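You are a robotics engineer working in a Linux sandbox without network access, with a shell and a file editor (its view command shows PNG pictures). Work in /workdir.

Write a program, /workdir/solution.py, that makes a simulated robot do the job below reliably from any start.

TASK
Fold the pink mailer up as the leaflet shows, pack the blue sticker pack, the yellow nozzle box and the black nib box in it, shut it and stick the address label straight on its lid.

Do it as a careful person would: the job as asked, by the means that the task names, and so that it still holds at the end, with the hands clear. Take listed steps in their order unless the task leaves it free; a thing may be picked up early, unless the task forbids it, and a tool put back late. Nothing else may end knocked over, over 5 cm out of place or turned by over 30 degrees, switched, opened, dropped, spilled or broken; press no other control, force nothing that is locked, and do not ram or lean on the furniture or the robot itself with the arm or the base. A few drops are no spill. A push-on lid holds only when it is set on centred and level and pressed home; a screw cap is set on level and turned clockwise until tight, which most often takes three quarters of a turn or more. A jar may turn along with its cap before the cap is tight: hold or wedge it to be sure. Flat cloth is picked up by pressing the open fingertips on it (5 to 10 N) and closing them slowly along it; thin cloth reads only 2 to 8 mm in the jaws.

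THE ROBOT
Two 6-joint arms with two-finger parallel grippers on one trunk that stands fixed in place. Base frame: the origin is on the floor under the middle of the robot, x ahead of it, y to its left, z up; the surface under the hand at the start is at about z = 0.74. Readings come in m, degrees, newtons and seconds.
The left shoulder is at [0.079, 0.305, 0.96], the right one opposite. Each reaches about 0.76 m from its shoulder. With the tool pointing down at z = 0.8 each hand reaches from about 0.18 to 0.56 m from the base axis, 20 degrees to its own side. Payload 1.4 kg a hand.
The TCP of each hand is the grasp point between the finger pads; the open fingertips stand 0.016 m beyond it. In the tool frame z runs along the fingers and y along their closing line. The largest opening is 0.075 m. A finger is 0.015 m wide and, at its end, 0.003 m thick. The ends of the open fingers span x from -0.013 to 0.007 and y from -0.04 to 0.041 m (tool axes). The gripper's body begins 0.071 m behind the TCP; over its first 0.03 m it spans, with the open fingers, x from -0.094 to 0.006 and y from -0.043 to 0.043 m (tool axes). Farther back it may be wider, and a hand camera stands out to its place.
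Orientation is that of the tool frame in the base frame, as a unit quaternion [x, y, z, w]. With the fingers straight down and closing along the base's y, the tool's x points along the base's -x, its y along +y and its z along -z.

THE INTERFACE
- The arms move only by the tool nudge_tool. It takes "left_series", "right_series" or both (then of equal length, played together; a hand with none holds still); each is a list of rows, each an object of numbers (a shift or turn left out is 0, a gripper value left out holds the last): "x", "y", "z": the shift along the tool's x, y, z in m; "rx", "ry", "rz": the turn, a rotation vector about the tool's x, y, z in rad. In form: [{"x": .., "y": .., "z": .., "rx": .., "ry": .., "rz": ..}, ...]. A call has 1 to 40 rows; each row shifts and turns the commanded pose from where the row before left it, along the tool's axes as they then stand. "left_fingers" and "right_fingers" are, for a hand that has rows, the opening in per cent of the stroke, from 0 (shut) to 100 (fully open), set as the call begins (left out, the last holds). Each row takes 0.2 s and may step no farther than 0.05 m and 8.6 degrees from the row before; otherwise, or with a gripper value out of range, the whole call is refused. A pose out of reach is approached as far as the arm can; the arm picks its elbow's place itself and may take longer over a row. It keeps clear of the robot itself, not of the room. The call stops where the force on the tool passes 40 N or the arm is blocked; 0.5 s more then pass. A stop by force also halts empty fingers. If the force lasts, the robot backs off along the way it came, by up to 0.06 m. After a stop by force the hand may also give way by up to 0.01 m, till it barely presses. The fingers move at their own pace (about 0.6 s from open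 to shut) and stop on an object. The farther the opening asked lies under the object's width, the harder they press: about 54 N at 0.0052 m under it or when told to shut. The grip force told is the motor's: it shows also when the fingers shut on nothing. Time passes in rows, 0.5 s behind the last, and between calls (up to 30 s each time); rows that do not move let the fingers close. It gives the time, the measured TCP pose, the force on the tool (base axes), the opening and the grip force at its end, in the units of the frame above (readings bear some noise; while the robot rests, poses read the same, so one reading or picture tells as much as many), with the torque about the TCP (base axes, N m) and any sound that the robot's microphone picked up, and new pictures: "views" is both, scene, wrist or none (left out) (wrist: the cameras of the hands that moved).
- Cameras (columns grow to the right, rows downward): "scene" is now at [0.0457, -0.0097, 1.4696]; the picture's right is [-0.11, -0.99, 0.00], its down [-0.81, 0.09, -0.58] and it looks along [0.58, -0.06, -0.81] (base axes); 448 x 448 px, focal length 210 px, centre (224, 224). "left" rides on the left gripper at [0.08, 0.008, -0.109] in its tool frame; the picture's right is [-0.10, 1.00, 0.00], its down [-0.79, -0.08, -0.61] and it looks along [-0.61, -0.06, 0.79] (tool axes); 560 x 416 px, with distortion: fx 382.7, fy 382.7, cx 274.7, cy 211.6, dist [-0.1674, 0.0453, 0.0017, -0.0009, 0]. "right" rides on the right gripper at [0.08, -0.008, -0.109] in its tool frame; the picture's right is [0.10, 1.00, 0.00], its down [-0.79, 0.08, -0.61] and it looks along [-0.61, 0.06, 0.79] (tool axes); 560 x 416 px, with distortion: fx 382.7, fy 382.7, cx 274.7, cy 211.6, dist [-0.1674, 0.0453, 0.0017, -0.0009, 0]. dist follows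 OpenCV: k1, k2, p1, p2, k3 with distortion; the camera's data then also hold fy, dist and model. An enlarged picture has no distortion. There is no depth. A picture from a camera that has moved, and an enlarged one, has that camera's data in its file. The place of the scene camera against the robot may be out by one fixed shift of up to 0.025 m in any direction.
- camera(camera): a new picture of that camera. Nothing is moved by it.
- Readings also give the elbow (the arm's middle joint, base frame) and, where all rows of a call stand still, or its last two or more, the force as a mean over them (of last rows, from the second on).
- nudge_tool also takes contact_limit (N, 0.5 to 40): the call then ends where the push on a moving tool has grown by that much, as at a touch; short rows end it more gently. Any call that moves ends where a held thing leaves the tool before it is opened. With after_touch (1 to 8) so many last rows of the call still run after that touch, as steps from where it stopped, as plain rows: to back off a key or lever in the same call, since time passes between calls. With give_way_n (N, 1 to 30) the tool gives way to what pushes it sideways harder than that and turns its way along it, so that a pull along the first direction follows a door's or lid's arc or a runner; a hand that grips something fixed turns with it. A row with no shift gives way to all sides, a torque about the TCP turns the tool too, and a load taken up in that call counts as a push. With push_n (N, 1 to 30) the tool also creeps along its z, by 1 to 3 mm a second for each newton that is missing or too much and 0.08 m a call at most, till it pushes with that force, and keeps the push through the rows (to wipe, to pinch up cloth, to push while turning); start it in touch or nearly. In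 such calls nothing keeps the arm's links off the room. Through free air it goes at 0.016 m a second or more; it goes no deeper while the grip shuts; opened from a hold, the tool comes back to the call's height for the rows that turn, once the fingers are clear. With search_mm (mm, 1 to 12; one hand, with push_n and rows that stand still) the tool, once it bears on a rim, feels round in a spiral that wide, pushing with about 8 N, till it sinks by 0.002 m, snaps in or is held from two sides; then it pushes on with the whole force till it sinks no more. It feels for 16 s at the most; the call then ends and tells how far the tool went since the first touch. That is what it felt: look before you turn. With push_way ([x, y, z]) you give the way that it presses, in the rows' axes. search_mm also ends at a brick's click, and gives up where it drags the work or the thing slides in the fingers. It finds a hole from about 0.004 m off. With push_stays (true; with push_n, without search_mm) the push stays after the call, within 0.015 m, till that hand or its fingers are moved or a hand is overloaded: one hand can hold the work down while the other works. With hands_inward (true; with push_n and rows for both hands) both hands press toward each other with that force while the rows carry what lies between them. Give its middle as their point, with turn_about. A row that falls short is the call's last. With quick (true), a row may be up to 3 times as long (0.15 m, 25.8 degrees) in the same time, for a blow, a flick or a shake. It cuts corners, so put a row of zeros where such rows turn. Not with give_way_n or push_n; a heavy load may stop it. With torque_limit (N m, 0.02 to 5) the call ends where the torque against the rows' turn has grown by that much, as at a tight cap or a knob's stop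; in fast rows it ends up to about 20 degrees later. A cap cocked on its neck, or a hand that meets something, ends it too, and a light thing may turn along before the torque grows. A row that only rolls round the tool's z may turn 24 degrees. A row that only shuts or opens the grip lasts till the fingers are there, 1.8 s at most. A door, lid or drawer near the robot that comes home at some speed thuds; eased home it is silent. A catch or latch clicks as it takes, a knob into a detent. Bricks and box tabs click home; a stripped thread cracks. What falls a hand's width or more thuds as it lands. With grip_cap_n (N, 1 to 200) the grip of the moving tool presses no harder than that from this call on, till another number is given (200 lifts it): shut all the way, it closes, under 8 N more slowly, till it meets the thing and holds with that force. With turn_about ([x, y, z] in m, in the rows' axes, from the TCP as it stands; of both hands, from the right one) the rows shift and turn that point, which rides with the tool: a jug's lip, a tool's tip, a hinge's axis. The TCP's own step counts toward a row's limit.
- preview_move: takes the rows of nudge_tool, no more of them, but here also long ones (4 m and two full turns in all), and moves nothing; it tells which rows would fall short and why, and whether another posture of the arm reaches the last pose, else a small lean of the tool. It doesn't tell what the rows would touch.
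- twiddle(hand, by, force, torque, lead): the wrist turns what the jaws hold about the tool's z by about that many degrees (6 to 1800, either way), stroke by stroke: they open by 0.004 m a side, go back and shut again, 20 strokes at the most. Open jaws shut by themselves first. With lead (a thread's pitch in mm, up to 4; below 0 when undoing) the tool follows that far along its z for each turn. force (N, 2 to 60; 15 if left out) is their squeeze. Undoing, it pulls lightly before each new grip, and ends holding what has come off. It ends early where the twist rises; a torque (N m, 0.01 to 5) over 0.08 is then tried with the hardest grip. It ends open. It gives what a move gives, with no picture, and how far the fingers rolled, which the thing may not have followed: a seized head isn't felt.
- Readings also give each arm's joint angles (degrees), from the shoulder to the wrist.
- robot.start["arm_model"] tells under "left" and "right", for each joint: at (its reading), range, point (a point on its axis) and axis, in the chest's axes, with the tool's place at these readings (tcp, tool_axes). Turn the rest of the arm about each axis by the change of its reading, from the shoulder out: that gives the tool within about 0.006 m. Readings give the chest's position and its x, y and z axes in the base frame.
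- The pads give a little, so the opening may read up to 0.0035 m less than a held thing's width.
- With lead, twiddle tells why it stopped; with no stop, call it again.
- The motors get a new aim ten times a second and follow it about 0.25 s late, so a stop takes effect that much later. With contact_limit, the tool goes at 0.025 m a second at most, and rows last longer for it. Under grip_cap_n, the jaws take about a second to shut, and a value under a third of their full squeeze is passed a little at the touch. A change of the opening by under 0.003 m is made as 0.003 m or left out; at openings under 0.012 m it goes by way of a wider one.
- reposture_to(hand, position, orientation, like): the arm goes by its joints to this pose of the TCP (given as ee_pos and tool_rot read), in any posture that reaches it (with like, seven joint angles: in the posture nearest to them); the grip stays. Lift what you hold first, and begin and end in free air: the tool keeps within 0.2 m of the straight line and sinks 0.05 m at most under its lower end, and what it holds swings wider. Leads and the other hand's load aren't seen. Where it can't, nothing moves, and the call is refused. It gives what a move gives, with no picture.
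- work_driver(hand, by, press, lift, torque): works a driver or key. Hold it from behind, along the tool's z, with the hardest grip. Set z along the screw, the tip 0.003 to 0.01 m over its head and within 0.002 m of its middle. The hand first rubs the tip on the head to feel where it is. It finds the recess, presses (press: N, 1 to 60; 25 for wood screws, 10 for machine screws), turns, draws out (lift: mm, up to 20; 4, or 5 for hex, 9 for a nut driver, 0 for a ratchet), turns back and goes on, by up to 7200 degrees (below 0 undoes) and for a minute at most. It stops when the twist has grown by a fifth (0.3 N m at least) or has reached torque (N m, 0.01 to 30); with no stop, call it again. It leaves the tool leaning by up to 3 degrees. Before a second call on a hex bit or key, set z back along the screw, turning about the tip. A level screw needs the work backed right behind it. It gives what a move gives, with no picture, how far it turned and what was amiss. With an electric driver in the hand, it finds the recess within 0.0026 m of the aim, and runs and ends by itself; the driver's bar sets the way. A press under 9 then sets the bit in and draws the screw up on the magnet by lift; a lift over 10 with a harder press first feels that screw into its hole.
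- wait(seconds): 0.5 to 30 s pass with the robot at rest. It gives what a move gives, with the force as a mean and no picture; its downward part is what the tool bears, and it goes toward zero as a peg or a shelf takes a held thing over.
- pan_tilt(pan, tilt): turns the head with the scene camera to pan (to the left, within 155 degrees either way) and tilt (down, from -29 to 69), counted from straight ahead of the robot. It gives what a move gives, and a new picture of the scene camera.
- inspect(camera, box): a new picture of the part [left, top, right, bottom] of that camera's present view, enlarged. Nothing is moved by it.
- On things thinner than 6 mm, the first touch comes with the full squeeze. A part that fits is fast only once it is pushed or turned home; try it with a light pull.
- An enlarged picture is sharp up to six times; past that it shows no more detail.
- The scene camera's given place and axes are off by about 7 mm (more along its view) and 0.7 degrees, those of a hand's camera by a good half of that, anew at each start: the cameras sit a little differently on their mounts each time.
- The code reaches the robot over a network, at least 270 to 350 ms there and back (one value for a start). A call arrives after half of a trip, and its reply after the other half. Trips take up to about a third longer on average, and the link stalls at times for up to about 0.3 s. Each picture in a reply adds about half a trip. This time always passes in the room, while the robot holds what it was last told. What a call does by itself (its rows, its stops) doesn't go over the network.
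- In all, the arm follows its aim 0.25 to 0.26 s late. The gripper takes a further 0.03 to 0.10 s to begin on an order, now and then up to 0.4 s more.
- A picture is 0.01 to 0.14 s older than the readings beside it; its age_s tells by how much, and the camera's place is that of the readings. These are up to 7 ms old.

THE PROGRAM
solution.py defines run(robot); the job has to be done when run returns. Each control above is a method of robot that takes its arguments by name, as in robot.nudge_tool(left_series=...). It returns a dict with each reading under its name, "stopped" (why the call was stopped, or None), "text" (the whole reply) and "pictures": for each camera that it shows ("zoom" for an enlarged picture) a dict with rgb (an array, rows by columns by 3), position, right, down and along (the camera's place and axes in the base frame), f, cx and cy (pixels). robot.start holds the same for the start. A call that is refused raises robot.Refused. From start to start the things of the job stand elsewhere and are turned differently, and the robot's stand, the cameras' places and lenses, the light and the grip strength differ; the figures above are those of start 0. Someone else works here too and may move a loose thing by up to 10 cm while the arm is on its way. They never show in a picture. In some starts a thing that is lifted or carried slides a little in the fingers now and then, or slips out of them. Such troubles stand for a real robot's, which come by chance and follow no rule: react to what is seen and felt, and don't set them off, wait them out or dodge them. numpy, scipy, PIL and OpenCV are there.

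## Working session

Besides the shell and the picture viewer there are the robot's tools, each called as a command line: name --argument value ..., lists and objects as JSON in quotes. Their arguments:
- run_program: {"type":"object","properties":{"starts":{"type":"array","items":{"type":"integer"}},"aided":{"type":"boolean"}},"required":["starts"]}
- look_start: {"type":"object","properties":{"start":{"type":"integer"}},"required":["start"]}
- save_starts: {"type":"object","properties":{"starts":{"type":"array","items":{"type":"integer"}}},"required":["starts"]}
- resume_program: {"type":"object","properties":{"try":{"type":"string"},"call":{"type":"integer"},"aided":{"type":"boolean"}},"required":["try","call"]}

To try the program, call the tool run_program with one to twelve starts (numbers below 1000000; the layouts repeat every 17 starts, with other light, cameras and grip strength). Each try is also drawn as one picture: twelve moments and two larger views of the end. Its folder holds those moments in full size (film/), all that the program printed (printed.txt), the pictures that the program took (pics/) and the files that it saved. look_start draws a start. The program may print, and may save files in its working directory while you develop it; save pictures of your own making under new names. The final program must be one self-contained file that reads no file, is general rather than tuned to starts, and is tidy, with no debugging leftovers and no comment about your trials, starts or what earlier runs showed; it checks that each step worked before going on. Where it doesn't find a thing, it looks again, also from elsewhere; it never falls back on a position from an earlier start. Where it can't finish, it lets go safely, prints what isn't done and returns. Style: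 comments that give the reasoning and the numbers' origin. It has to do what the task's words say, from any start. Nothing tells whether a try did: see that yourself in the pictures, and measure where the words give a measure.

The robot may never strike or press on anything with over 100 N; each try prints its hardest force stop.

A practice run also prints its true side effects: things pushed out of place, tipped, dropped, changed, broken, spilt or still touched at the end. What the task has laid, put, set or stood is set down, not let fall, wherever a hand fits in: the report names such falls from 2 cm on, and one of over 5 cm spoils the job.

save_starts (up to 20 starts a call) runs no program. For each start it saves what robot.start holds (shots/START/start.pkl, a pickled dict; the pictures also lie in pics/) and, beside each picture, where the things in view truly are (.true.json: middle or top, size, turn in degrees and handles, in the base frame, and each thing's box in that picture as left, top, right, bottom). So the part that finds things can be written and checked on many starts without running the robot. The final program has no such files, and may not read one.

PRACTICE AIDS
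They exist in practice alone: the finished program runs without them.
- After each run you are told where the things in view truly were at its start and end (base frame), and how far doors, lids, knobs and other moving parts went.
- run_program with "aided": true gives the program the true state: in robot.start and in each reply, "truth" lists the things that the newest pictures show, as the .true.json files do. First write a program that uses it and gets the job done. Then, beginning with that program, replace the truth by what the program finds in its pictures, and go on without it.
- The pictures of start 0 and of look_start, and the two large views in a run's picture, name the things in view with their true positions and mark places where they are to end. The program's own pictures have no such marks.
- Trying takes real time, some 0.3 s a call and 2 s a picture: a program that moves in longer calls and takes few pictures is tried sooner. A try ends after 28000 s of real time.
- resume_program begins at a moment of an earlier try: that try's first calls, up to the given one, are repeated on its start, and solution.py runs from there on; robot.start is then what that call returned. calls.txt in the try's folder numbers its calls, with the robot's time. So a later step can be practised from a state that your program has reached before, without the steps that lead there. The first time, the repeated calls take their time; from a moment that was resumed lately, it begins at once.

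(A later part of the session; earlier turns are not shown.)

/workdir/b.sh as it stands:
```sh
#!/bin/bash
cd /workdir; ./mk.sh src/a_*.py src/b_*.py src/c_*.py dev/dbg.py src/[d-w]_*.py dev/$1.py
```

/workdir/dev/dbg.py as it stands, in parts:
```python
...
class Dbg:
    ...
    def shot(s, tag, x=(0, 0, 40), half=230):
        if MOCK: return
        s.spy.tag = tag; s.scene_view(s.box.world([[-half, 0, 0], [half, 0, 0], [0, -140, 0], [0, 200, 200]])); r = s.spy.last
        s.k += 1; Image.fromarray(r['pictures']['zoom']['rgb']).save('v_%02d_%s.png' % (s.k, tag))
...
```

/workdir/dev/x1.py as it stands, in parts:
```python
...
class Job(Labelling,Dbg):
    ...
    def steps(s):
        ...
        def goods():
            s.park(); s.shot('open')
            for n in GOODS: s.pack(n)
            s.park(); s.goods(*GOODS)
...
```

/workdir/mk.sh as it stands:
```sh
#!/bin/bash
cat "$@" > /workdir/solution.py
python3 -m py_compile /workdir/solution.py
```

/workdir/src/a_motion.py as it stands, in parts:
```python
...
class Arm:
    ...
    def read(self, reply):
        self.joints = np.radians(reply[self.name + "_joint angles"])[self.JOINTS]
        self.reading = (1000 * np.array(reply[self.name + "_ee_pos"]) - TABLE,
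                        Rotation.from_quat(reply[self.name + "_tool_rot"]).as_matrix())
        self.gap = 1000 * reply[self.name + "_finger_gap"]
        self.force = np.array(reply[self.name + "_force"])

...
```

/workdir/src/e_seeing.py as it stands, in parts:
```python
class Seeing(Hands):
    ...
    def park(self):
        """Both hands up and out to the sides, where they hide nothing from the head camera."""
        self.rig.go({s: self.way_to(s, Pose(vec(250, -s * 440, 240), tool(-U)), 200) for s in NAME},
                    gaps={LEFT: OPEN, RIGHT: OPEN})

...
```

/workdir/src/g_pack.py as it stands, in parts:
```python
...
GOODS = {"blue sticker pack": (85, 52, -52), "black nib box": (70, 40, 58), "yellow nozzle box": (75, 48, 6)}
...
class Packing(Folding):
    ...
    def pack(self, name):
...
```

```bash
cd /workdir; cat src/f_fold.py
```

```text
PALM = vec(6, 0, -71)                   # the front edge of the gripper's body in the tool frame
WIDE = 64.0                             # the opening at which one finger works and the other is clear


class Folding(Seeing):
    """Steps 2 to 5 of the leaflet."""

    def lift_edge(self, side, edge, inward, length, rot, top=60):
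        """Raise a flat flap by friction: a fingertip is pushed against its edge and led along its arc."""
        arm, edge, point = self.rig.arm[side], vec(*edge, 0), finger(rot, -inward, WIDE)

        def at(place, force=ZERO):
            return self.at(place, rot, force, point)

        def arc(angle):
            radial, up = cos(angle) * inward - sin(angle) * Z, sin(angle) * inward + cos(angle) * Z
            return at(start + length * (inward - radial), min(8, 4 + 1.5 * angle) * radial + min(angle / 5, 2) * up)
        for clearance in (6, 8, 4.5, 10):
            clear = edge - clearance * inward
            self.rig.move(side, [at(clear + 25 * Z), at(clear + 8 * Z)], 25, gap=WIDE, hold=1)
            aim = clear + (clear + 8 * Z - self.felt(side))
            self.rig.move(side, at(aim, -8 * Z), 3, hold=1)
            self.st('touch', side) #dbg
            # The rubber tip sticks to the table till its load is nearly gone. Eased off by half a
            # millimetre a row it then slides into the edge; any faster and it shoots over the card.
            start = aim + self.felt(side)[2] * Z + clearance * inward
            rises = [*np.arange(0, 3.5, 0.5), 3.6, 4.4, 6, 8.5, 12, 17, 22]
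            self.rig.move(side, [at(start, 4 * inward - 4 * Z)] + [arc(np.degrees(rise / length)) for rise in rises])
            self.st('22', side, -side) #dbg
            # A tip that has slipped off springs inward by the 17 mm or so that the push bends the arm.
            lifted = (self.felt(side) - edge) @ inward < 13
            if lifted:
                self.rig.move(side, [arc(a) for a in range(26, top + 1, 6)])
                self.st('top', side, -side) #dbg
            self.rig.move(side, [arm.aim.moved(force=arm.aim.force / 3), arm.aim.moved(self.box.rot @ (8 * Z - 30 * inward))], 12)
            if lifted:
                return
        raise Failed("a flap does not lift off the table")

    def fold_flat(self, side, crease, inward, length, rot, hold, start=28, push=0.0, end=180):
        """Push a flap that rests at `start` over until it lies on the card: only then does it rest upright."""
        crease, radius, point = vec(*crease, CARD), length - 20, finger(rot, -inward, WIDE)
        deep = min(15, length * sin(start) + 1)

        def at(place, force=ZERO):
            return self.at(crease + place, rot, force, point)

        def on_edge(angle, force):
            return at((length * sin(angle) - deep) * Z - length * cos(angle) * inward, force * inward)

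        def on_face(angle, force=0.0):
            return at(radius * (sin(angle) * Z - cos(angle) * inward), force * (sin(angle) * inward + cos(angle) * Z))
        # The tip rises with the flap's edge at first: sliding up the pad it would lock by friction.
        self.rig.move(side, [at(height * Z - (length + 9) * inward) for height in (45, 4 if push == 0 else 0)], 25, gap=WIDE)
        self.rig.move(side, [at(on_edge(start, 0).place[2] * Z - CARD * Z - (length * cos(start) - 2) * inward), on_edge(start + 1, push * 0.6)]
                      + [on_edge(a, push) for a in np.linspace(start + 5, 45, 4)], 8)
        self.st('45', side, -side) #dbg
        self.rig.move(side, [on_edge(a, push * share) for a, share in ((56, 0.9), (67, 0.75), (78, 0.65))], 10)
        self.st('78', side, -side) #dbg
        self.rig.move(side, [on_face(a, 0.7 * push) for a in range(92, 130, 12)], 10)
        self.st('128', side, -side) #dbg
        flat = [on_face(a) for a in range(140, 170, 12)] + [at(radius * inward + 3 * Z, -8 * Z)]
        self.rig.move(side, flat if end == 180 else on_face(end, 0.7 * push), 10, hold=hold)
        self.st('flat', side, -side) #dbg
        self.rig.move(side, [on_face(a) for a in (min(150, end), 120, 90)] + [at(height * Z - 25 * inward) for height in (radius, 95)], 25)
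        self.st('rest', side) #dbg

    def slide_blank(self, target):
        """Two fingertips on the side walls slide and turn the blank."""
        way = turn(Z, -wrap(self.box.yaw - target.yaw) / 2) @ U
        rot = {s: target.rot @ tool(-V, (s * U, 12), (-V, 8)) for s in NAME}
        frames = [Frame(*(self.box.origin + k * (target.origin - self.box.origin))[:2],
                        self.box.yaw + k * wrap(target.yaw - self.box.yaw)) for k in np.linspace(0, 1.2, 7)]
        spots = {s: [f.world(s * 140 * way + CARD * Z) for f in frames] for s in NAME}
        self.hop({s: Pose(p[0] + 10 * Z, rot[s]) for s, p in spots.items()}, 110, {LEFT: 0, RIGHT: 0})
        self.rig.go({s: [Pose(p[0], rot[s]), Pose(p[0], rot[s], -12 * Z)] for s, p in spots.items()}, 6, hold=1)
        if not self.touched:
            # Under this load the middle of the tips reads 2.3 mm over the table when they are on the card.
            for arm in self.rig.arm.values():
                arm.lengthen(np.clip(arm.here().place[2] - 2.3, -4, 4))
                print('longer', round(arm.longer, 1)) #dbg
            self.touched = True
        slip = {s: self.rig.arm[s].here().place - p[0] for s, p in spots.items()}
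        # The card slides on the table at a third of the load; the rubber tips hold three times that.
        pull = {s: 4 * (p[-1] - p[0]) / max(10, np.linalg.norm(p[-1] - p[0])) - 12 * Z for s, p in spots.items()}
        self.rig.go({s: [Pose(q, rot[s], pull[s]) for q in p[1:]] for s, p in spots.items()}, 15)
        aims = {s: p[-1] for s, p in spots.items()}
        for _ in range(2):
            lag = {s: (spots[s][-1] + slip[s] - self.rig.arm[s].here().place) * (U + V) for s in NAME}
            if max(map(np.linalg.norm, lag.values())) > 3:
                aims = {s: aims[s] + lag[s] for s in NAME}
                self.rig.go({s: Pose(aims[s], rot[s], pull[s]) for s in NAME}, 8)
        ends = {s: self.rig.arm[s].here().place * (U + V) + CARD * Z for s in NAME}
        self.rig.go({s: [Pose(p, rot[s], -12 * Z), Pose(p, rot[s]), Pose(p + 30 * Z, rot[s])] for s, p in ends.items()}, 12)
        self.box = target

    def square_blank(self):
        self.table_edge, target = (200, Frame(*MOCK_BOX, 0)) if MOCK else choose_place(self.scene, self.box)
        self.touched = False
        print('target', self.table_edge, target.origin, target.yaw) #dbg
        for _ in range(4):
            self.slide_blank(target)
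            self.st('dragged') #dbg
            self.relocate()
            miss = self.box.origin - target.origin
            if abs(miss[0]) < 6 and abs(miss[1]) < 10 and abs(self.box.yaw - target.yaw) < 3:
                return

    def crease_back_ear(self, side):
        out = side * U
        rot = tool(-V, (out, 8), (-V, 4))
        self.take_stand(side, self.at((side * 130, 92, 40), rot), (-side * 35, 45), tool(-V, (-out, 25), (-V, 10)), 22, 100)
        self.st('hold', -side) #dbg
        self.lift_edge(side, (side * 159.5, 92), -out, 60, rot)
        self.fold_flat(side, (side * 100, 92), -out, 60, tool(-V, (out, 22), (-V, 10)), 5)
        self.hint({('back ear', side): 95}) #dbg
        self.unload(-side)

    def pinch_front(self, side):
        """The front crease is too stiff for a push on the edge alone. So one fingertip stands on the crease,
        the other closes into the thumb notch, and the hand rolls over the first one."""
        arm, rot, far = self.rig.arm[side], tool(side * U, (-V, 2)), vec(0, -64, CARD)
        point = finger(rot, V, OPEN)
        self.hop({side: self.at(far + 8 * Z, rot, ZERO, point), -side: self.at((-side * 200, 0, 150), tool(-V, (-side * U, 15)))},
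                 60, {side: OPEN, -side: 0}, hold=1)
        aim = far + (far + 8 * Z - self.felt(side))
        # 20 N bends the wrist enough to level the two tips on table and card.
        self.rig.move(side, [self.at(aim, rot, ZERO, point), self.at(aim - 37 * V - 2 * Z, rot, -20 * Z)], 3, hold=1)
        self.st('press', side) #dbg
        pinched = self.rig.move(side, arm.aim, gap=0, hold=6, grip_cap_n=12) and arm.gap > 55
        self.st('shut', side) #dbg
        if pinched or MOCK:
            point = finger(rot, V, arm.gap if not MOCK else 62)
            pivot = self.box.local(arm.here(point).place)
            pinched = self.rig.move(side, [self.at(pivot, turn(-U, a) @ rot, -22 * Z, point)
                                           for a in (1, 2, 3, 4, 6, 8, 10, 12, 15, 18, 21, 25, 30, 35)], hold=8) and arm.gap > 52
            self.st('35', side) #dbg
        self.rig.move(side, arm.aim.moved(), gap=OPEN, hold=2)
        self.rig.move(side, arm.aim.moved(40 * Z))
        self.st('rest') #dbg
        return pinched or MOCK

    def fold_front(self, side):
        out = side * U
        for _ in range(3):
            pinched = self.pinch_front(side)
            self.relocate()
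            if pinched:
                break
        rot, hold, u = tool(out, (out, 31), (-V, 6)), tool(-V, (V, 3), (-out, 38)), side * 70
        self.take_stand(side, self.at((u, -111, 50), rot), (side * 3, 28), hold, 30, 60)
        self.st('hold', -side) #dbg
        self.hint({'front': 12}) #dbg
        holder = self.rig.arm[-side].aim
        self.rig.move(-side, holder.moved(force=holder.force - 4 * self.box.rot @ V))
        self.hint({'front': 90}) #dbg
        self.fold_flat(side, (u, -64), V, 71, rot, 30, 12, 8, 138)
        self.unload(-side)

    def sweep(self, side, crease, along, inward, rot, radius, gap, squeeze, hold):
        """Fold a flap flat in the air. It runs out `along` from the crease and is to turn `inward`."""
        point = finger(rot, inward, gap)
        arc = [self.at(crease + radius * (cos(a) * along + sin(a) * inward), rot, ZERO, point)
               for a in range(-50, 161, 15)]
        self.rig.move(side, arc, 12)
        self.st('swept', side, -side) #dbg
        self.rig.move(side, self.at(crease - radius * along + 2 * inward, rot), 5, gap=0, hold=hold, grip_cap_n=squeeze)
        self.st('clamped', side, -side) #dbg

    def fold_front_ear(self, side):
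        out = side * U
        rot, hold = tool(out, (out, 33)), tool(-out, (-out, 33))
        self.rig.go({-side: self.way_to(-side, self.at((-side * 68, -64, 50), hold), 110),
                     side: self.way_to(side, self.at((side * 123, -92, 42), rot, ZERO, finger(rot, V, 52)), 110)},
                    gaps={side: 52, -side: 50})
        self.rig.grip(-side, 0, grip_cap_n=40)
        self.st('wall held', -side) #dbg
        self.sweep(side, vec(side * 100, -64, 42), out, V, rot, 36, 52, 15, 10)
        self.rig.move(side, self.at((side * 64, -62, 42), rot), gap=52, hold=2)
        self.rig.move(side, [self.at((side * 64, -62, 100), rot)], 20)
        self.rig.grip(-side, 50)
        self.hint({('front ear', side): 95}) #dbg
        self.st('ear', side) #dbg

    def raise_side(self, side):
        out = side * U
        rot, hold = tool(-V, (out, 8)), tool(-V, (-V, 15), (-out, 18))
        self.take_stand(side, self.at((side * 220, 0, 40), rot), (-side * 12, -5), hold, 22, 130)
        self.st('hold', -side) #dbg
        self.lift_edge(side, (side * 249.4, 0), -out, 72, rot)
        self.rig.move(side, self.at((side * 262, 0, 95), rot), 25)
        self.rig.grip(side, 0)
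        self.rig.move(side, [self.at((side * 262, 0, 14), rot), self.at((side * 252, 0, 7), rot)], 25)
        rot = tool(-V, (out, 25))
        self.st('before', side) #dbg
        self.rig.move(side, [self.at((side * (103 + 118 * cos(a)), 0, 118 * sin(a)), tool(-V, (out, min(25, 8 + a / 2))))
                             for a in range(10, 61, 10)], 15)
        self.st(60, side, -side) #dbg
        self.rig.move(side, [self.at((side * (103 + 118 * cos(a)), 0, 118 * sin(a)), rot) for a in range(70, 101, 10)]
                      + [self.at((side * 62, 0, 100), rot)], 15)
        self.st(110, side, -side) #dbg
        self.rig.move(side, [self.at((side * 110, 0, 118), rot), self.at((side * 170, 0, 105), rot),
                             self.at((side * 200, 0, 105), rot), self.at((side * 200, 0, 160), rot)], 25)
        self.hint({('outer', side): 40, ('top', side): 10, ('inner', side): 35}) #dbg
        self.st('rest', side) #dbg
        self.unload(-side)

    def raise_back(self, side):
        """Swing the back wall upright by its ears, hand over hand. This hand ends up holding it."""
        crease = vec(0, 64, CARD / 2)

        def on_ear(hand, slant, angle, above=0.0):
            """The hand on its ear, leaning `slant` degrees less than the wall has turned."""
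            rot = tool(-V, (-V, angle - slant))
            return self.at(crease + turn(U, angle) @ vec(hand * 99, 38, 38) - above * rot[:, 2], rot)
        grips = ((side, -6, 0, 33), (-side, 19, 32, 57), (side, 44, 56, 85))
        self.hop({hand: on_ear(hand, slant, start, 45) for hand, slant, start, _ in grips[:2]}, 130, {LEFT: 36, RIGHT: 36})
        for i, (hand, slant, start, end) in enumerate(grips):
            self.rig.move(hand, [on_ear(hand, slant, start, 45), on_ear(hand, slant, start)], 20)
            self.rig.grip(hand, 0, grip_cap_n=200)
            self.st('ear held', hand) #dbg
            if i:
                self.rig.grip(-hand, 36)
                aside = on_ear(-hand, 30, 57, 60) if i == 1 else self.at((-hand * 170, 0, 130), tool(-V, (-V, 30), (-hand * U, 20)))
                self.rig.move(-hand, [on_ear(-hand, grips[i - 1][1], start, 40), aside], 25)
            self.hint({'back': (start + end) / 2}) if i == 9 else 0 #dbg
            self.rig.move(hand, [on_ear(hand, slant, a) for a in np.linspace(start, end, 6)[1:]])
            self.hint({'back': end}) #dbg
            self.st('swung', hand) #dbg
        self.rig.move(side, self.rig.arm[side].aim.moved(force=-16 * Z), hold=1)
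        self.st('held', side) #dbg

    def roll_side(self, side):
        """Raise a side's outer wall and roll its inner wall over the ears until both tabs click into the floor."""
        out, v = side * U, 16
        self.rig.heard = ""

        def rot(tilt):
            return tool(-V, (-V, 44), (out, tilt))

        def inner(centre, radius, angle, tilt, push=0.0, gap=44):
            """The inner fingertip `angle` inward of straight above `centre`, pushing on along its arc."""
            radial, onward = cos(angle) * Z - sin(angle) * out, -sin(angle) * Z - cos(angle) * out
            return self.at(103 * out + (v - 4) * V + centre * Z + radius * radial, rot(tilt), push * onward, finger(rot(tilt), -out, gap) + 6 * U)

        def outer(tilt, gap, z, force=0.0):
            return self.at((side * 104.5, v - 6, z), rot(tilt), -force * Z, finger(rot(tilt), out, gap))
        self.hop({side: inner(1.5, 140, -62, 20)}, 135, {side: 44})
        self.st('ready', side, -side) #dbg
        self.hint({(k, side): 90 for k in ('outer', 'top', 'inner')}) #dbg
        self.rig.move(side, [inner(1.5, r, a, t, 1.5) for r, a, t in ((100, -52, 24), (92, -35, 32), (88, -15, 40), (88, 0, 40))], 10)
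        self.st('up', side, -side) #dbg
        for r, a, tilt, push in ((15, 25, 40, 6), (15, 50, 40, 9), (15, 75, 40, 11), (15, 100, 38, 12), (16, 120, 32, 13)):
            self.rig.move(side, inner(73, r, a, tilt, push), 3)
            self.st(a, side, -side) #dbg

        def astride(tilt, gap, z, force):
            """The outer finger lies against the outer wall: with its tip, or leaning inward with its face."""
            return self.at((side * (104.5 + max(0.0, -sin(tilt)) * (73 - z)), v, z), rot(tilt), -force * Z, finger(rot(tilt), out, gap))

        def on_ridge(z, force):
            return self.at((side * 99.5, v - 65, z), rot(0), -force * Z, PALM)
        for tilt, gap, z in ((16, 30, 38), (0, 26, 23)):
            for _ in range(3):
                if self.rig.move(side, astride(tilt, gap, z, 0), 8, gap=gap, hold=1, grip_cap_n=20):
                    break
            self.st(tilt, side, -side) #dbg
        self.rig.move(side, astride(-4, 14, 23, 0), gap=0, hold=6, grip_cap_n=10)
        self.st('squeezed', side, -side) #dbg
        for z, force in ((79, 4), (77, 10), (76, 15), (75, 20), (74, 23)):
            if 'click' not in self.rig.heard:
                self.rig.move(side, on_ridge(z, force), 3, hold=2)
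                self.st('slid', side, -side) #dbg
        for gap in (12, 15, 0):
            if 'click' not in self.rig.heard:
                self.rig.move(side, on_ridge(74, 22), 3, hold=4, gap=gap)
                self.st(gap, side, -side) #dbg
        if 'click' in self.rig.heard or MOCK:
            return self.rig.move(side, on_ridge(75, 12), gap=0, hold=3)
        raise Failed("the tabs of a side wall do not lock")

    def roll_sides(self, holder):
        if getattr(self, 'reaim', 0): #dbg
            r = tool(-V, (-V, 85 - 44)); self.rig.move(holder, self.at(vec(0, 64, 1.5) + turn(U, 85) @ vec(holder * 99, 38, 38), r, -16 * Z), hold=1); self.st('reaim', holder) #dbg
        self.roll_side(-holder)
        self.unload(holder)
        self.rig.grip(holder, 40)
        self.st('let go', LEFT, RIGHT) #dbg
        self.roll_side(holder)
        # Both hands now slide the box to where the lid is easiest to reach, on the patch that the blank covered.
        grips = {s: self.rig.arm[s].here() for s in NAME}
        start, self.box = self.box, Frame(410, self.box.origin[1] - np.clip(self.box.origin[1], -145, 145), 0)
        self.rig.go({s: [grip, self.at(start.local(grip.place), start.rot.T @ grip.rot)] for s, grip in grips.items()}, 15, hold=1)
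        self.rig.go({s: self.rig.arm[s].aim for s in NAME}, gaps={LEFT: 36, RIGHT: 36}, hold=3)
        self.rig.go({s: self.rig.arm[s].aim.moved(100 * Z) for s in NAME}, 25)
        self.st('rolled', LEFT, RIGHT) #dbg
```

```bash
cd /workdir; cat src/g_pack.py src/h_lid.py src/i_label.py dev/dbg.py dev/mock.py
```

```text
# Length and width of each thing, and where it is to lie across the box, in the order of packing.
# They end 8 mm apart, which leaves room for a fingertip, and clear of where the lid's wings come down.
GOODS = {"blue sticker pack": (85, 52, -52), "black nib box": (70, 40, 58), "yellow nozzle box": (75, 48, 6)}
GOODS_HEIGHT = 16.0


class Packing(Folding):
    """Putting the goods into the open mailer."""

    def grasp_for(self, thing, base, width):
        """A pose that takes a thing across its width, and its lean. The hand has to lean toward
        its camera by 22 degrees or more, or its body would meet the upright lid at the box."""
        arm = self.rig.arm[RIGHT]
        for roll in (0, 5, -5, 10, -10):
            for lean in (24, 31, 38):
                for camera in (-thing.rot[:, 1], thing.rot[:, 1]):
                    height = base + 5 + abs(sin(roll)) * width / 2
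                    pose = Pose(thing.origin + (4 + lean / 2) * camera + height * Z, turn(camera, roll) @ tool(camera, (camera, lean)))
                    if all(arm.solve(pose.moved(rise * Z), arm.home, 3)[1] < 1 for rise in (0, 50)):
                        return pose, lean
        return None, None

    def pack(self, name):
        length, width, u = GOODS[name]
        arm, gate = self.rig.arm[RIGHT], self.at((235, -35, 125), tool(-V, (-V, 24)))
        thing, base = self.find_thing(name)
        pose, lean = self.grasp_for(thing, base, width)
        if pose is None:
            raise Failed("out of reach")
        self.rig.move(RIGHT, [gate, pose.moved(100 * Z), pose.moved(50 * Z)], gap=min(OPEN, width + 22), hold=1, views="wrist")
        self.rig.move(RIGHT, pose, 12, hold=1)
        self.rig.grip(RIGHT, 0, hold=4, grip_cap_n=25)
        self.st('held', RIGHT) #dbg
        # The outer finger thickens upward: near a side wall the hand leans inward to clear the wall's top.
        rot = tool(-V, (-V, lean), (-U, 10 * round(u / 55)))
        place = self.at((u, -lean / 2, CARD + 5 + abs(sin(10 * round(u / 55))) * width / 2), rot)
        self.rig.move(RIGHT, [pose.moved(30 * Z), pose.moved(110 * Z), gate, place.moved(100 * Z)], 35, hold=1, views="wrist")
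        self.st('over', RIGHT) #dbg
        self.rig.move(RIGHT, [place.moved(15 * Z), place.moved(-1 * Z)], 12, hold=1)
        self.st('down', RIGHT) #dbg
        self.rig.grip(RIGHT, width + 6, hold=2)
        self.rig.move(RIGHT, [place.moved(25 * Z), place.moved(105 * Z)], 25)
        self.goods(name) #dbg


HINGE = vec(0, 64, 72.5)                # the lid's crease, once the back wall stands


def lid_point(opening, tuck=0.0, along=0.0):
    """The point `along` the tuck from its crease, with the lid `opening` degrees open and the tuck bent by `tuck`."""
    return HINGE + 125 * vec(0, -cos(opening), sin(opening)) + along * vec(0, -cos(opening - tuck), sin(opening - tuck))


class Shutting(Packing):
    """Steps 6 and 7 of the leaflet."""

    def beside_lid(self, side, place, back=0.0, point=TIP):
        """The hand reaches in from the side, under the tuck, with a finger before and behind the lid."""
        rot = tool(side * U, (side * U, 58))
        return self.at(vec(*place) - back * rot[:, 2], rot, ZERO, point)

    def fold_wing(self, side):
        out, gap = side * U, 46
        rot, crease = tool(out, (out, 58)), vec(side * 92.5, 64, 150)
        point, hold = finger(rot, -V, gap), self.beside_lid(-side, (-side * 62, 64, 187))
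        self.rig.go({side: [self.beside_lid(side, (side * 172, 82, 185), 0, point), self.beside_lid(side, (side * 125, 82, 150), 0, point)],
                     -side: [self.beside_lid(-side, (-side * 62, 64, 187), 60), hold]}, 25, {side: gap, -side: 50})
        self.rig.grip(-side, 0, grip_cap_n=60)
        self.st('lid held', side, -side) #dbg
        angles = range(-15, 166, 15)
        pushes = [np.clip(a / 10, 0, 4) * (-sin(a) * out - cos(a) * V) for a in angles]
        for part in (slice(0, 5), slice(5, 9), slice(9, 13)):
            self.rig.go({side: [self.at(crease + 36 * (cos(a) * out - sin(a) * V), rot, push, point) for a, push in zip(angles, pushes)][part],
                         -side: [hold.moved(force=self.box.rot @ (-0.7 * push - 8 * Z)) for push in pushes][part]}, 12)
            self.st('swept', side, -side) #dbg
        self.rig.go({side: self.at(crease - 36 * out - 2 * V, rot), -side: hold}, 5, {side: 0}, hold=8, grip_cap_n=20)
        self.st('clamped', side, -side) #dbg
        self.rig.grip(side, 50)
        self.rig.move(side, self.beside_lid(side, (side * 62, 62, 215)), 15)
        self.rig.grip(-side, 50)
        self.hint({('wing', side): 95}) #dbg
        self.st('wing', side) #dbg

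    def fold_tuck(self, side):
        """Bend the tuck in a pinch. Left resting at about 55 degrees, its springback will hold the lid shut."""
        self.rig.go({side: self.beside_lid(side, (side * 45, 64, 225)),
                     -side: [self.beside_lid(-side, (-side * 62, 64, 215), 110), self.at((-side * 230, -20, 200), tool(-V, (-side * U, 25)))]}, 25)
        self.rig.grip(side, 0, grip_cap_n=200)
        rot = tool(side * U, (side * U, 58))

        def bent(angle, force=8):
            # The push down the lid keeps the box from tipping or sliding.
            return self.at(side * 45 * U + lid_point(90, angle, 27.5), turn(U, angle) @ rot, -force * Z)
        self.rig.move(side, [bent(a) for a in range(0, 51, 10)])
        self.st('50', side) #dbg
        self.rig.move(side, [bent(a) for a in (60, 70, 78, 84)], hold=22)
        self.st('100', side) #dbg
        self.rig.move(side, [bent(a) for a in (74, 64, 54)] + [bent(48, 0)])
        self.hint({'tuck': 48}) #dbg
        self.rig.grip(side, 30)
        aim = self.rig.arm[side].aim
        self.rig.move(side, aim.moved(-75 * aim.rot[:, 2]), 20)
        self.st('tuck', side) #dbg

    def lower_lid(self, side):
        """Press the lid down with the tuck still outside. That leads the wings in and sets the lid's crease."""
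        rot = tool(side * U, (side * U, 25), (-V, 14))

        def on_ridge(opening, force):
            return self.at(lid_point(opening) - 4 * V + (2 + 12 * max(0, sin(opening - 55))) * Z, rot, -force * Z)
        self.hop({side: on_ridge(90, 0).moved(15 * Z)}, 255, {side: 28})
        self.st('over', side) #dbg
        self.hint({'lid': 85}) #dbg
        for part in ((90, 84, 78, 70), (62, 54, 46, 38), (30, 22, 14, 6)):
            self.rig.move(side, [on_ridge(a, 3.5 + 5 * sin(a) ** 2) for a in part], 8, hold=25 if part[-1] < 10 else 0)
            self.st(part[-1], side) #dbg
        self.rig.move(side, [on_ridge(a, 2 - a / 25) for a in (15, 25, 35, 45)] + [on_ridge(45, 0).moved(45 * Z)], 15)
        self.hint({'lid': 50}) #dbg
        self.st('lowered', side) #dbg

    def tuck_in(self, side, opening, tuck):
        """One hand stands behind the box; the other's fingertip bends the tuck in past the front wall."""
        out = side * U
        rot, back = tool(out, (out, 25), (-V, 38)), tool(-out, (-out, 40), (-V, 3))
        stop = vec(0, 69, 55)

        def on_tuck(angle, bend, above=0.0):
            return lid_point(angle, bend, 50) + (3 + above) * vec(0, sin(angle - bend), cos(angle - bend))

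        def push(angle, bend):
            """The force that holds both creases; each takes about 300 N mm when it is 35 degrees off its rest."""
            arms = [on_tuck(angle, bend) - pivot for pivot in (HINGE, lid_point(angle))]
            moments = 300 * np.clip(vec(opening - angle, bend - tuck) / 35, -1, 1)
            return vec(0, *np.linalg.solve([[-arm[2], arm[1]] for arm in arms], moments))
        aside = self.at((-side * 170, 80, 150), back)
        self.rig.go({side: self.way_to(side, self.at(on_tuck(opening, tuck, 12), rot), 190), -side: [aside] * 3}, gaps={LEFT: 0, RIGHT: 0})
        self.rig.move(-side, [self.at(stop + 14 * V + 60 * Z, back), self.at(stop + 8 * V, back), self.at(stop, back)], 25)
        self.st('ready', side, -side) #dbg
        self.hint({'lid': 75, 'tuck': 110}) #dbg
        lag, low = np.zeros(3), min(opening - 9, 29)
        for way in ([(opening, tuck), (low + 1, tuck + 6)], [(low - 1, tuck + 16)], [(low + 1, 78), (35, 93)], [(40, 106), (40, 113)], [(39, 113)], [(32, 113), (24, 111)]):
            self.rig.go({side: [self.at(on_tuck(*state) + lag, rot, push(*state)) for state in way],
                         -side: [self.at(stop, back, -max(0, push(*state)[1] - 1) * V) for state in way]}, 5, hold=1)
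            lag = lag + 0.8 * (on_tuck(*way[-1]) - self.felt(side) + (self.felt(-side) - stop) * V) * (V + Z)
            self.st((way[-1], on_tuck(*way[-1]), push(*way[-1])), side, -side) #dbg
        self.shot('steered') #dbg
        here = {s: self.felt(s) for s in NAME}
        self.rig.go({side: [self.at(here[side] - 4 * V, rot), self.at(here[side] - 25 * V + 20 * Z, rot)],
                     -side: [self.at(here[-side], back), self.at(here[-side] + 5 * V, back)]}, 8)
        self.st('released', side, -side) #dbg
        self.rig.move(-side, [self.at(stop + 14 * V + 60 * Z, back), aside, self.at((-side * 250, 0, 180), back)])
        self.hint({'lid': 90, 'tuck': 90}) #dbg

    def press_lid(self, side):
        rot = tool(side * U, (side * U, 20), (-V, 10))

        def on_lid(opening, force):
            return self.at(HINGE + 105 * vec(0, -cos(opening), sin(opening)) + 3 * Z, rot, -force * Z)
        self.hop({side: on_lid(42, 0)}, 165)
        self.rig.move(side, [on_lid(a, f) for a, f in ((30, 0), (22, 3), (14, 6), (7, 8), (0, 14))], 6, hold=25)
        self.st('pressed', side) #dbg
        self.rig.move(side, [on_lid(0, 0), on_lid(42, 0)], 15)
        self.st('shut', side) #dbg


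LID_TOP = 74.0


class Labelling(Shutting):
    """Step 8 of the leaflet."""

    def label_grasp(self, label):
        """The hand's lean toward the robot and its skew against the label: the least that the wrist's roll allows."""
        arm = self.rig.arm[LEFT]
        for skew in range(0, 41, 2):
            for lean in (35, 29, 23, 18):
                pose = label.pose(vec(0, -33, 75), turn(Z, skew) @ tool(-U, (-V, lean)))
                # The wrist, 200 mm up the fingers, has to stay in front of the robot's mounting plate.
                if pose.at(-184 * Z)[0] > 175 and arm.solve(pose, arm.home, 3)[1] < 1:
                    return lean, skew
        raise Failed("the label is out of reach")

    def peel_label(self):
        """One finger lifts the label's free end from below, then the other closes on it."""
        label = self.find_label()
        lean, skew = self.label_grasp(label)
        rot, wide = turn(Z, skew) @ tool(-U, (-V, lean)), min(OPEN, 23 / sin(lean))

        def at(v, z, gap):
            return label.pose(vec(0, v, z), rot, ZERO, finger(rot, -V, gap))
        self.hop({LEFT: at(-62, 100, wide)}, 150, {LEFT: wide})
        self.rig.move(LEFT, [at(-55, 62, wide), at(-36, 62, wide)], 6, hold=1)
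        self.rig.move(LEFT, at(-32, 76, wide), 4, hold=1)
        for gap in np.linspace(wide, 0, 1 + int(wide / 13))[1:]:
            self.rig.move(LEFT, at(-32, 76, gap), gap=gap, hold=2, grip_cap_n=200)
        self.rig.move(LEFT, at(-20, 120, 0), 5)
        self.rig.move(LEFT, at(-10, 175, 0), 8)
        self.st('peeled', LEFT); self.goods('address label') #dbg
        return skew

    def stick_label(self, skew):
        """The label hangs straight from the fingers. Its far end lands first and the rest is rolled down behind it."""
        u = 21
        rot, upright = (turn(Z, skew / 5) @ tool(-U, (-V, lean)) for lean in (35, 4))
        self.hop({LEFT: self.at((u, 6, LID_TOP + 92), rot)}, 175)
        self.rig.move(LEFT, self.at((u, 6, LID_TOP + 59), rot), 6, hold=2)
        self.rig.move(LEFT, [self.at((u, v, LID_TOP + z), rot) for v, z in ((-7, 43), (-15, 31), (-20, 17), (-22, 10))], 5, hold=1)
        self.st('laid', LEFT); self.goods('address label') #dbg
        self.rig.move(LEFT, self.at((u, -20, LID_TOP + 9), upright), hold=1)
        for gap in (14, 28, 42):
            self.rig.move(LEFT, self.at((u, -20, LID_TOP + 6), upright, ZERO, finger(upright, V, gap)), gap=gap, hold=1)
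        self.st('open', LEFT); self.goods('address label') #dbg
        rot = tool(-V, (-V, 10))
        self.hop({LEFT: self.at((18, 40, LID_TOP + 12), rot)}, LID_TOP + 50, {LEFT: 30})
        self.rig.move(LEFT, [self.at((18, v, LID_TOP + z), rot, -force * Z)
                             for v in range(40, -37, -15) for z, force in ((10, 0), (0, 8), (0, 8), (10, 0))], 8)
        self.rig.move(LEFT, self.rig.arm[LEFT].aim.moved(80 * Z))
        self.st('stuck', LEFT); self.goods('address label') #dbg


# ---------------- development only ----------------
import os, pickle, builtins, sys
from PIL import Image
np.set_printoptions(precision=1, suppress=True, linewidth=200)
MOCK = os.environ.get('MOCK')
START = int(MOCK) if MOCK else int(os.getcwd().split('start')[-1].split('_')[0])
VAR = START // 17
_log = sys.stdout if MOCK else open('log.txt', 'w')
def print(*a, **k): _log.write(' '.join(str(x) for x in a) + '\n'); _log.flush()
PRIOR = {LEFT: ([0, -.65, .65, -2.1, 1.7, -4.35], [-8, -7, -2.2]), RIGHT: ([.2, -1.1, .7, -2.05, 1.8, 0], [-8.3, 2.5, -3.7])}
SH = {'left ': 'L', 'right ': 'R', 'front ': 'f', 'back ': 'b', 'outer wall': 'o', 'inner wall': 'i', 'wall top': 't', 'lid wing': 'w', 'tuck flap': 'tuck', 'wall': 'W', 'ear': 'e'}
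def thing(r, n):
    for t in r.get('truth', []):
        if t['name'] == n: return t
GAUGE = [Frame(0, 0, 90)]
def truth_frame(r):
    t = thing(r, 'pink mailer')
    return Frame(*GAUGE[0].world(vec(*t['centre']) * 1000)[:2], t['yaw'] + GAUGE[0].yaw) if t else None
def plain(o):
    if isinstance(o, dict): return {k: plain(v) for k, v in o.items()}
    if isinstance(o, (list, tuple)): return type(o)(plain(v) for v in o)
    if type(o).__name__ in globals() and hasattr(o, '__dict__') and type(o).__module__ == __name__: return {'__cls': type(o).__name__, **plain(o.__dict__)}
    return o
def unplain(o):
    if isinstance(o, dict):
        d = {k: unplain(v) for k, v in o.items()}
        if '__cls' in d:
            x = object.__new__(globals()[d.pop('__cls')]); x.__dict__.update(d); return x
        return d
    if isinstance(o, (list, tuple)): return type(o)(unplain(v) for v in o)
    return o
class Spy:
    """wraps the robot: counts calls, logs odd replies, keeps pictures"""
    def __init__(s, robot): s.r = robot; s.start = robot.start; s.Refused = robot.Refused; s.n = s.nb = 0; s.pics = []; s.calls = []; s.last = robot.start; s.rig = None; s.ang = {}; s.tag = ''
    def __getattr__(s, name):
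        def f(**k):
            r = getattr(s.r, name)(**k); s.n += 1; s.last = {**s.last, **r}
            if not MOCK: s.calls.append(dict(n=s.n, name=name, k=k, r={a: b for a, b in r.items() if a not in ('pictures', 'arm_model')}))
            for l in r['text'].split('\n'):
                if l.strip() and not l.startswith(('left_', 'right_', 'chest', 'head', 't:', 'left joints', 'right joints')) and 'stops so far' not in l and name not in ('inspect', 'camera', 'preview_move', 'pan_tilt'): s.bad(l)
            for key, p in r.get('pictures', {}).items():
                if not MOCK:
                    s.pics.append(dict(n=s.n, key=key, pic=p, tag=s.tag, r={a: b for a, b in s.last.items() if a not in ('pictures', 'arm_model')}))
            return r
        return f
    def bad(s, l):
        s.nb += 1
        if s.nb < 16: print('  !!', s.n, l.replace('hand out of reach, approached as far as the arm can', 'short').replace('(the readings are from after the stop); the commanded pose is now the measured one', '')[:130])
        if s.nb == 30: raise Failed('too many odd replies')
    def dump(s):
        if not MOCK: pickle.dump((s.pics, s.start), open('keep.pkl', 'wb')); pickle.dump(s.calls, open('calls.pkl', 'wb'))
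class Dbg:
    def setup(s, spy):
        s.spy = spy; s.prev = {}; s.k = 0
    def use_prior(s):
        for side, a in s.rig.arm.items():
            a.offsets = np.radians(PRIOR[side][0]); a.shift = vec(*PRIOR[side][1]); a.rebase()
    def set_gauge(s):
        if MOCK: return
        f = truth_frame(s.spy.last); dy = s.box.yaw - f.yaw; s.gauge = GAUGE[0] = Frame(*(s.box.origin - turn(Z, dy) @ f.origin)[:2], 90 + dy)
        print('gauge', s.box.origin - f.origin, round(dy, 1), 'scene', s.scene_error[:3], np.degrees(s.scene_error[3:]))
    def relocate(s):
        f = truth_frame(s.spy.last)
        if f and not MOCK: s.box = f
    def st(s, tag, *sides):
        if MOCK: s.spy.r.report(tag); return
        a = {}
        for t in s.spy.last.get('truth', []):
            if 'now' in t:
                k = t['name'][12:]
                for x, y in SH.items(): k = k.replace(x, y)
                a[k] = t['now']
        o = ' '.join(f'{k}={v:.0f}' for k, v in sorted(a.items()) if abs(v - s.prev.get(k, 0)) > 1.4); s.prev.update({k: v for k, v in a.items() if abs(v - s.prev.get(k, 0)) > 1.4})
        f = truth_frame(s.spy.last); t = thing(s.spy.last, 'pink mailer')
        if f:
            d = s.box.local(f.origin); y = f.yaw - s.box.yaw
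            if np.linalg.norm(d) > 1.5 or abs(y) > 1 or t['tilt'] > 1: o += f" |{d[0]:.0f},{d[1]:.0f} y{y:.0f} t{t['tilt']}"
        hs = []
        for side in sides:
            arm = s.rig.arm[side]; p = s.box.local(arm.here(arm.aim.point).place); F = s.box.rot.T @ arm.force
            hs.append(f"{NAME[side][0]}({p[0]:.0f},{p[1]:.0f},{p[2]:.1f})F({F[0]:.0f},{F[1]:.0f},{F[2]:.0f})g{arm.gap:.0f}")
        print(f'[{s.spy.n}] {tag}'.replace('array','').replace(' ',''), *hs, o)
    def hint(s, angles):
        if MOCK: s.spy.r.angles.update(angles); s.spy.r.job = s
    def shot(s, tag, x=(0, 0, 40), half=230):
        if MOCK: return
        s.spy.tag = tag; s.scene_view(s.box.world([[-half, 0, 0], [half, 0, 0], [0, -140, 0], [0, 200, 200]])); r = s.spy.last
        s.k += 1; Image.fromarray(r['pictures']['zoom']['rgb']).save('v_%02d_%s.png' % (s.k, tag))
    def snap(s, tag, wrist=True):
        """pictures for the offline data set"""
        if MOCK: return
        s.spy.tag = tag; s.shot(tag)
        if wrist:
            for side in NAME: s.wshot(tag + NAME[side][0].upper(), side)
    def wshot(s, tag, side):
        if MOCK: return
        s.spy.tag = tag; r = s.spy.camera(camera=NAME[side])
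        s.k += 1; Image.fromarray(r['pictures'][NAME[side]]['rgb']).save('v_%02d_%s.png' % (s.k, tag))
    def mark(s, name):
        """store the state for resume_program"""
        if MOCK: pickle.dumps(unplain(plain(s.rig.arm)) and plain((s.box, s.rig.arm))); return
        d = {k: v for k, v in s.__dict__.items() if k not in ('rig', 'spy', 'robot', 'eyes', 'scene0')}
        e = {k: v for k, v in s.eyes.__dict__.items() if k not in ('rig', 'robot')} if hasattr(s, 'eyes') else {}
        os.makedirs('/workdir/state', exist_ok=True)
        pickle.dump(plain((d, s.rig.arm, e, s.spy.n, name)), open('/workdir/state/%d_%.1f.pkl' % (START, s.spy.last['t']), 'wb'))
        print(f'== {name}: call {s.spy.n} t={s.spy.last["t"]:.0f}'); s.spy.dump()
    def restore(s):
        t = s.spy.start['t']
        if MOCK or t < 1: return None
        c = [(abs(float(f.split('_')[1][:-4]) - t), -os.path.getmtime('/workdir/state/' + f), f) for f in os.listdir('/workdir/state') if f.startswith('%d_' % START)]
        d, arms, e, n, name = unplain(pickle.load(open('/workdir/state/' + min(c)[2], 'rb')))
        s.__dict__.update(d); s.rig.arm.update(arms); s.spy.n = n; s.rig.take(s.spy.start)
        GAUGE[0] = s.gauge
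        print('resumed after', name, min(c)[0]); return name
# offline check of solution.py: reach, joint margins, hand-hand / hand-mailer / table distances
import sys,os,pickle,numpy as np
sys.path.insert(0,'/workdir/dev'); sys.path.insert(0,'/workdir')
os.environ['MOCK']=sys.argv[1]
import solution as S, col
from scipy.spatial.transform import Rotation as Rot
class FK:
    def __init__(s,a): s.a=a
    def fk(s,q,full): p,R,P,A=s.a.chain(q); return (p+s.a.shift)/1000,R,(P+s.a.shift)/1000,A
TRUNK=[col.cyl((0,0,-700),(0,0,700),45),col.box((-50,140),(-420,420),(140,162))]
class Mock:
    class Refused(Exception): pass
    def __init__(s):
        s.start=pickle.load(open(f'/workdir/shots/{int(sys.argv[1])%17}/start.pkl','rb')); s.start['truth']=[]; s.angles={}; s.job=None; s.last=dict(s.start,pictures={},text=''); s.reset(); s.t=0; s.gap={-1:75,1:75}; s.buf=[]
    def reset(s): s.m={}
    def note(s,k,v,w):
        if v<s.m.get(k,(1e9,))[0]: s.m[k]=(v,w)
    def nudge_tool(s,**k):
        rig=s.job.rig; cur=dict(getattr(s,'q',{sd:a.seed for sd,a in rig.arm.items()})); n=0
        for sd,a in rig.arm.items():
            if a.name+'_fingers' in k: s.gap[sd]=k[a.name+'_fingers']*.75
            n=max(n,len(k.get(a.name+'_series',[])))
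        s.t+=0.2*n+0.85; moving={b[0] for b in s.buf}
        sl={n:s.job.box.world(v) for n,v in S.slabs(s.angles).items()}
        for i,(sd,q,miss) in enumerate(s.buf):
            cur[sd]=q; a=rig.arm[sd]; qq=q-a.offsets; mg=np.degrees(np.minimum(qq-a.low,a.high-qq)); s.note('joint',mg.min(),f'{a.name[0]}{mg.argmin()+1}'); s.note('-miss',-miss,a.name[0])
            if (i+1)%len(moving): continue
            P={d:col.arm_parts(FK(rig.arm[d]),cur[d],s.gap[d]) for d in cur}
            def near(k,A,B,lab):
                for x,u in A.items():
                    for y,v in B.items():
                        if (np.maximum(u.min(0)-v.max(0),v.min(0)-u.max(0))).max()<45: s.note(k,col.dist(u,v),f'{lab}{x}/{y}')
            near('arms',P[-1],P[1],'')
            for d in moving:
                big={x:v for x,v in P[d].items() if x[0]!='f' or x=='fore'}; h=S.NAME[d][0]+':'
                near('card',big,sl,h); near('plates',{x:v for x,v in P[d].items() if x in('f+b','f-b')},sl,h)
                near('trunk',{x:v for x,v in P[d].items() if x!='upper'},dict(enumerate(TRUNK)),h)
                for x,v in P[d].items():
                    if x not in('f+a','f-a'): s.note('table',v[:,2].min(),h+x)
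        s.buf=[]; s.q=cur
        for sd,a in rig.arm.items():
            q=cur[sd]-a.offsets; p,R=a.chain(q)[:2]; s.last[a.name+'_ee_pos']=(p+S.TABLE)/1000; s.last[a.name+'_tool_rot']=Rot.from_matrix(R).as_quat()
            s.last[a.name+'_joint angles']=np.insert(np.degrees(q),2,0); s.last[a.name+'_finger_gap']=max(s.gap[sd],2.5)/1000
        s.last['t']=s.t; return dict(s.last)
    def wait(s,seconds): s.t+=seconds; return dict(s.last)
    def report(s,tag):
        lim={'joint':5,'-miss':-.5,'arms':42,'card':10,'plates':1,'trunk':25,'table':8}
        o=[f'{k}={v:.0f}({w})' for k,(v,w) in s.m.items() if v<lim[k]]
        if o and o!=getattr(s,'o',0): print(' ',tag,*o)
        s.o=o
        s.reset()
M=Mock(); order=S.Arm.order
def spy(self,pose):
    r=order(self,pose); M.buf.append((-1 if self.name=='left' else 1,self.seed,self.miss)); return r
S.Arm.order=spy
if len(sys.argv)>2: S.MOCK_BOX=[float(x) for x in sys.argv[2].split(',')]
S.run(M); print('time',round(M.t))
```

```bash
cd /workdir; python3 - <<'E'
import re
s=open('dev/x1.py').read()
s=s.replace("""            s.park(); s.shot('open')
            for n in GOODS: s.pack(n)""","""            if SKIP_GOODS: return
            s.park(); s.shot('open')
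            for n in GOODS: s.pack(n)""")
s=s.replace("STOP=16","STOP=16; SKIP_GOODS=True")
open('dev/x1.py','w').write(s)
E
./b.sh x1; nproc; free -g; cat runs/048_start9/log.txt | tail -60
```

```text
2
               total        used        free      shared  buff/cache   available
Mem:               3           0           3           0           0           3
Swap:              0           0           0
resumed after roll 0.2999999999999545
[173] held r(469,77,14.5)F(-0,-0,2)g51 
[174] over r(-53,-13,111.2)F(3,-2,-1)g51 bW=89
[175] down r(-49,-14,14.3)F(2,-2,10)g51 fW=89
    blue sticker pack [-48.    0.7  11. ] -90.0 0
[182] held r(452,-5,13.0)F(0,-0,-0)g39 
[183] over r(60,-15,109.8)F(4,-4,-0)g39 
[184] down r(59,-12,11.5)F(-0,-1,7)g39 
    black nib box [60.1  2.9 11. ] -90.0 0
[191] held r(457,167,18.0)F(1,3,2)g47 
[192] over r(8,-13,110.6)F(2,-4,-1)g47 
[193] down r(7,-12,9.9)F(2,-2,9)g47 
    yellow nozzle box [ 8.2  6.7 11. ] -90.0 0
    blue sticker pack [-51.9   2.8  11. ] 87.0 0
    black nib box [64.2  3.8 11. ] -86.0 0
    yellow nozzle box [ 8.2  6.7 11. ] -90.0 0
== goods: call 199 t=452
[202] lid held r(126,82,148.3)F(0,-0,-1)g46 l(-64,62,188.4)F(1,-2,1)g2 
[203] swept r(118,36,148.7)F(2,2,1)g46 l(-63,61,186.9)F(-2,1,6)g2 Rw=39 |-2,-4 y-3 t0
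[204] swept r(85,29,148.7)F(2,-3,-0)g46 l(-63,60,187.1)F(-2,-1,5)g2 Rw=111 |-1,-3 y-2 t0
[205] swept r(61,57,149.8)F(2,-7,-1)g46 l(-62,61,186.5)F(-2,1,6)g2 Rw=172
[206] clamped r(57,60,148.0)F(1,5,1)g7 l(-63,63,188.4)F(-1,-2,0)g3 
[209] wing r(62,61,213.6)F(0,-0,-2)g50 Rw=95
[211] lid held l(-125,80,153.4)F(-0,-1,2)g46 r(62,64,186.3)F(-0,-0,0)g2 
[212] swept l(-119,36,151.5)F(-3,6,1)g46 r(63,61,184.6)F(2,-9,4)g2 Lw=36 |3,-4 y2 t0
[213] swept l(-83,28,152.6)F(-3,-3,1)g46 r(61,61,184.8)F(1,-3,4)g2 Lw=107 |2,-2 y1 t0
[214] swept l(-59,58,152.5)F(-2,-9,-1)g46 r(62,61,184.4)F(0,4,9)g2 Lw=169
[215] clamped l(-57,60,149.4)F(-0,-7,1)g7 r(61,63,186.8)F(1,0,0)g3 Lw=172
[218] wing l(-62,60,214.7)F(1,1,-2)g50 Lw=92
== wings: call 219 t=494
[222] 50 l(-45,40,214.0)F(-3,-0,8)g2 lid=4 tuck=48 |-0,-1 y-1 t2
[223] 100 l(-47,34,198.9)F(-0,-1,6)g2 tuck=82
[226] tuck l(-110,16,244.2)F(2,3,-1)g30 lid=2 tuck=46
== tuck: call 227 t=518
[228] over r(1,59,221.4)F(-4,7,4)g30 tuck=52
[229] 70 r(4,6,186.9)F(-3,2,6)g30 bW=91 lid=31 tuck=57
[230] 38 r(4,-42,145.5)F(-1,3,2)g30 lid=56 tuck=50
[231] 6 r(4,-68,84.4)F(0,0,3)g30 Rw=93 lid=84 tuck=46 |0,2 y0 t0
[232] lowered r(-0,-29,207.2)F(1,-1,-2)g30 lid=52 |0,3 y0 t0
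== lower: call 233 t=539
[235] ready r(-0,-78,158.7)F(1,-1,2)g0 l(-1,77,58.9)F(-0,-1,2)g0 
[236] (39, 85) r(2,-58,126.5)F(3,-2,3)g0 l(-0,61,56.9)F(2,5,1)g0 lid=67 |1,-5 y2 t0
[237] (38, 115) r(1,-49,112.9)F(2,-2,3)g0 l(-1,56,55.0)F(-2,-0,4)g0 lid=71 |1,-11 y3 t0
[238] (38, 115) r(2,-53,111.5)F(-1,1,2)g0 l(-2,51,52.2)F(-1,-3,2)g0  |2,-17 y4 t0
[239] (29, 113) r(2,-63,95.7)F(-0,-0,3)g0 l(-3,51,50.1)F(-0,1,0)g0 lid=81 |2,-18 y4 t0
[240] (21, 108) r(-1,-68,83.2)F(2,-2,7)g0 l(-4,52,49.3)F(-1,-3,1)g0 Rw=92 lid=87 tuck=40 |2,-19 y4 t0
[242] released r(-2,-103,93.2)F(-1,2,-1)g0 l(-4,56,51.5)F(-3,-7,1)g0 lid=79 |2,-21 y4 t0
== in: call 244 t=561
[247] pressed r(7,-46,76.9)F(3,-3,24)g0 fW=91 lid=88 tuck=26
[248] shut r(-1,-14,144.3)F(2,-4,-1)g0 lid=56 tuck=36
== press: call 249 t=576
[260] peeled l(-350,-17,176.7)F(-1,3,1)g0 
[264] laid l(22,-19,90.7)F(-1,1,3)g0 lid=86 |1,-3 y0 t0
[269] open l(21,-15,85.3)F(3,5,2)g42 lid=87 |3,-10 y-3 t0
    address label [21.7 -4.9 76. ] -2.0 2
[274] stuck l(18,-34,163.3)F(-5,-3,-2)g30 lid=56 |1,-66 y-2 t0
    address label [ 20.6 -51.  105. ] -2.0 33
== label: call 277 t=637
```

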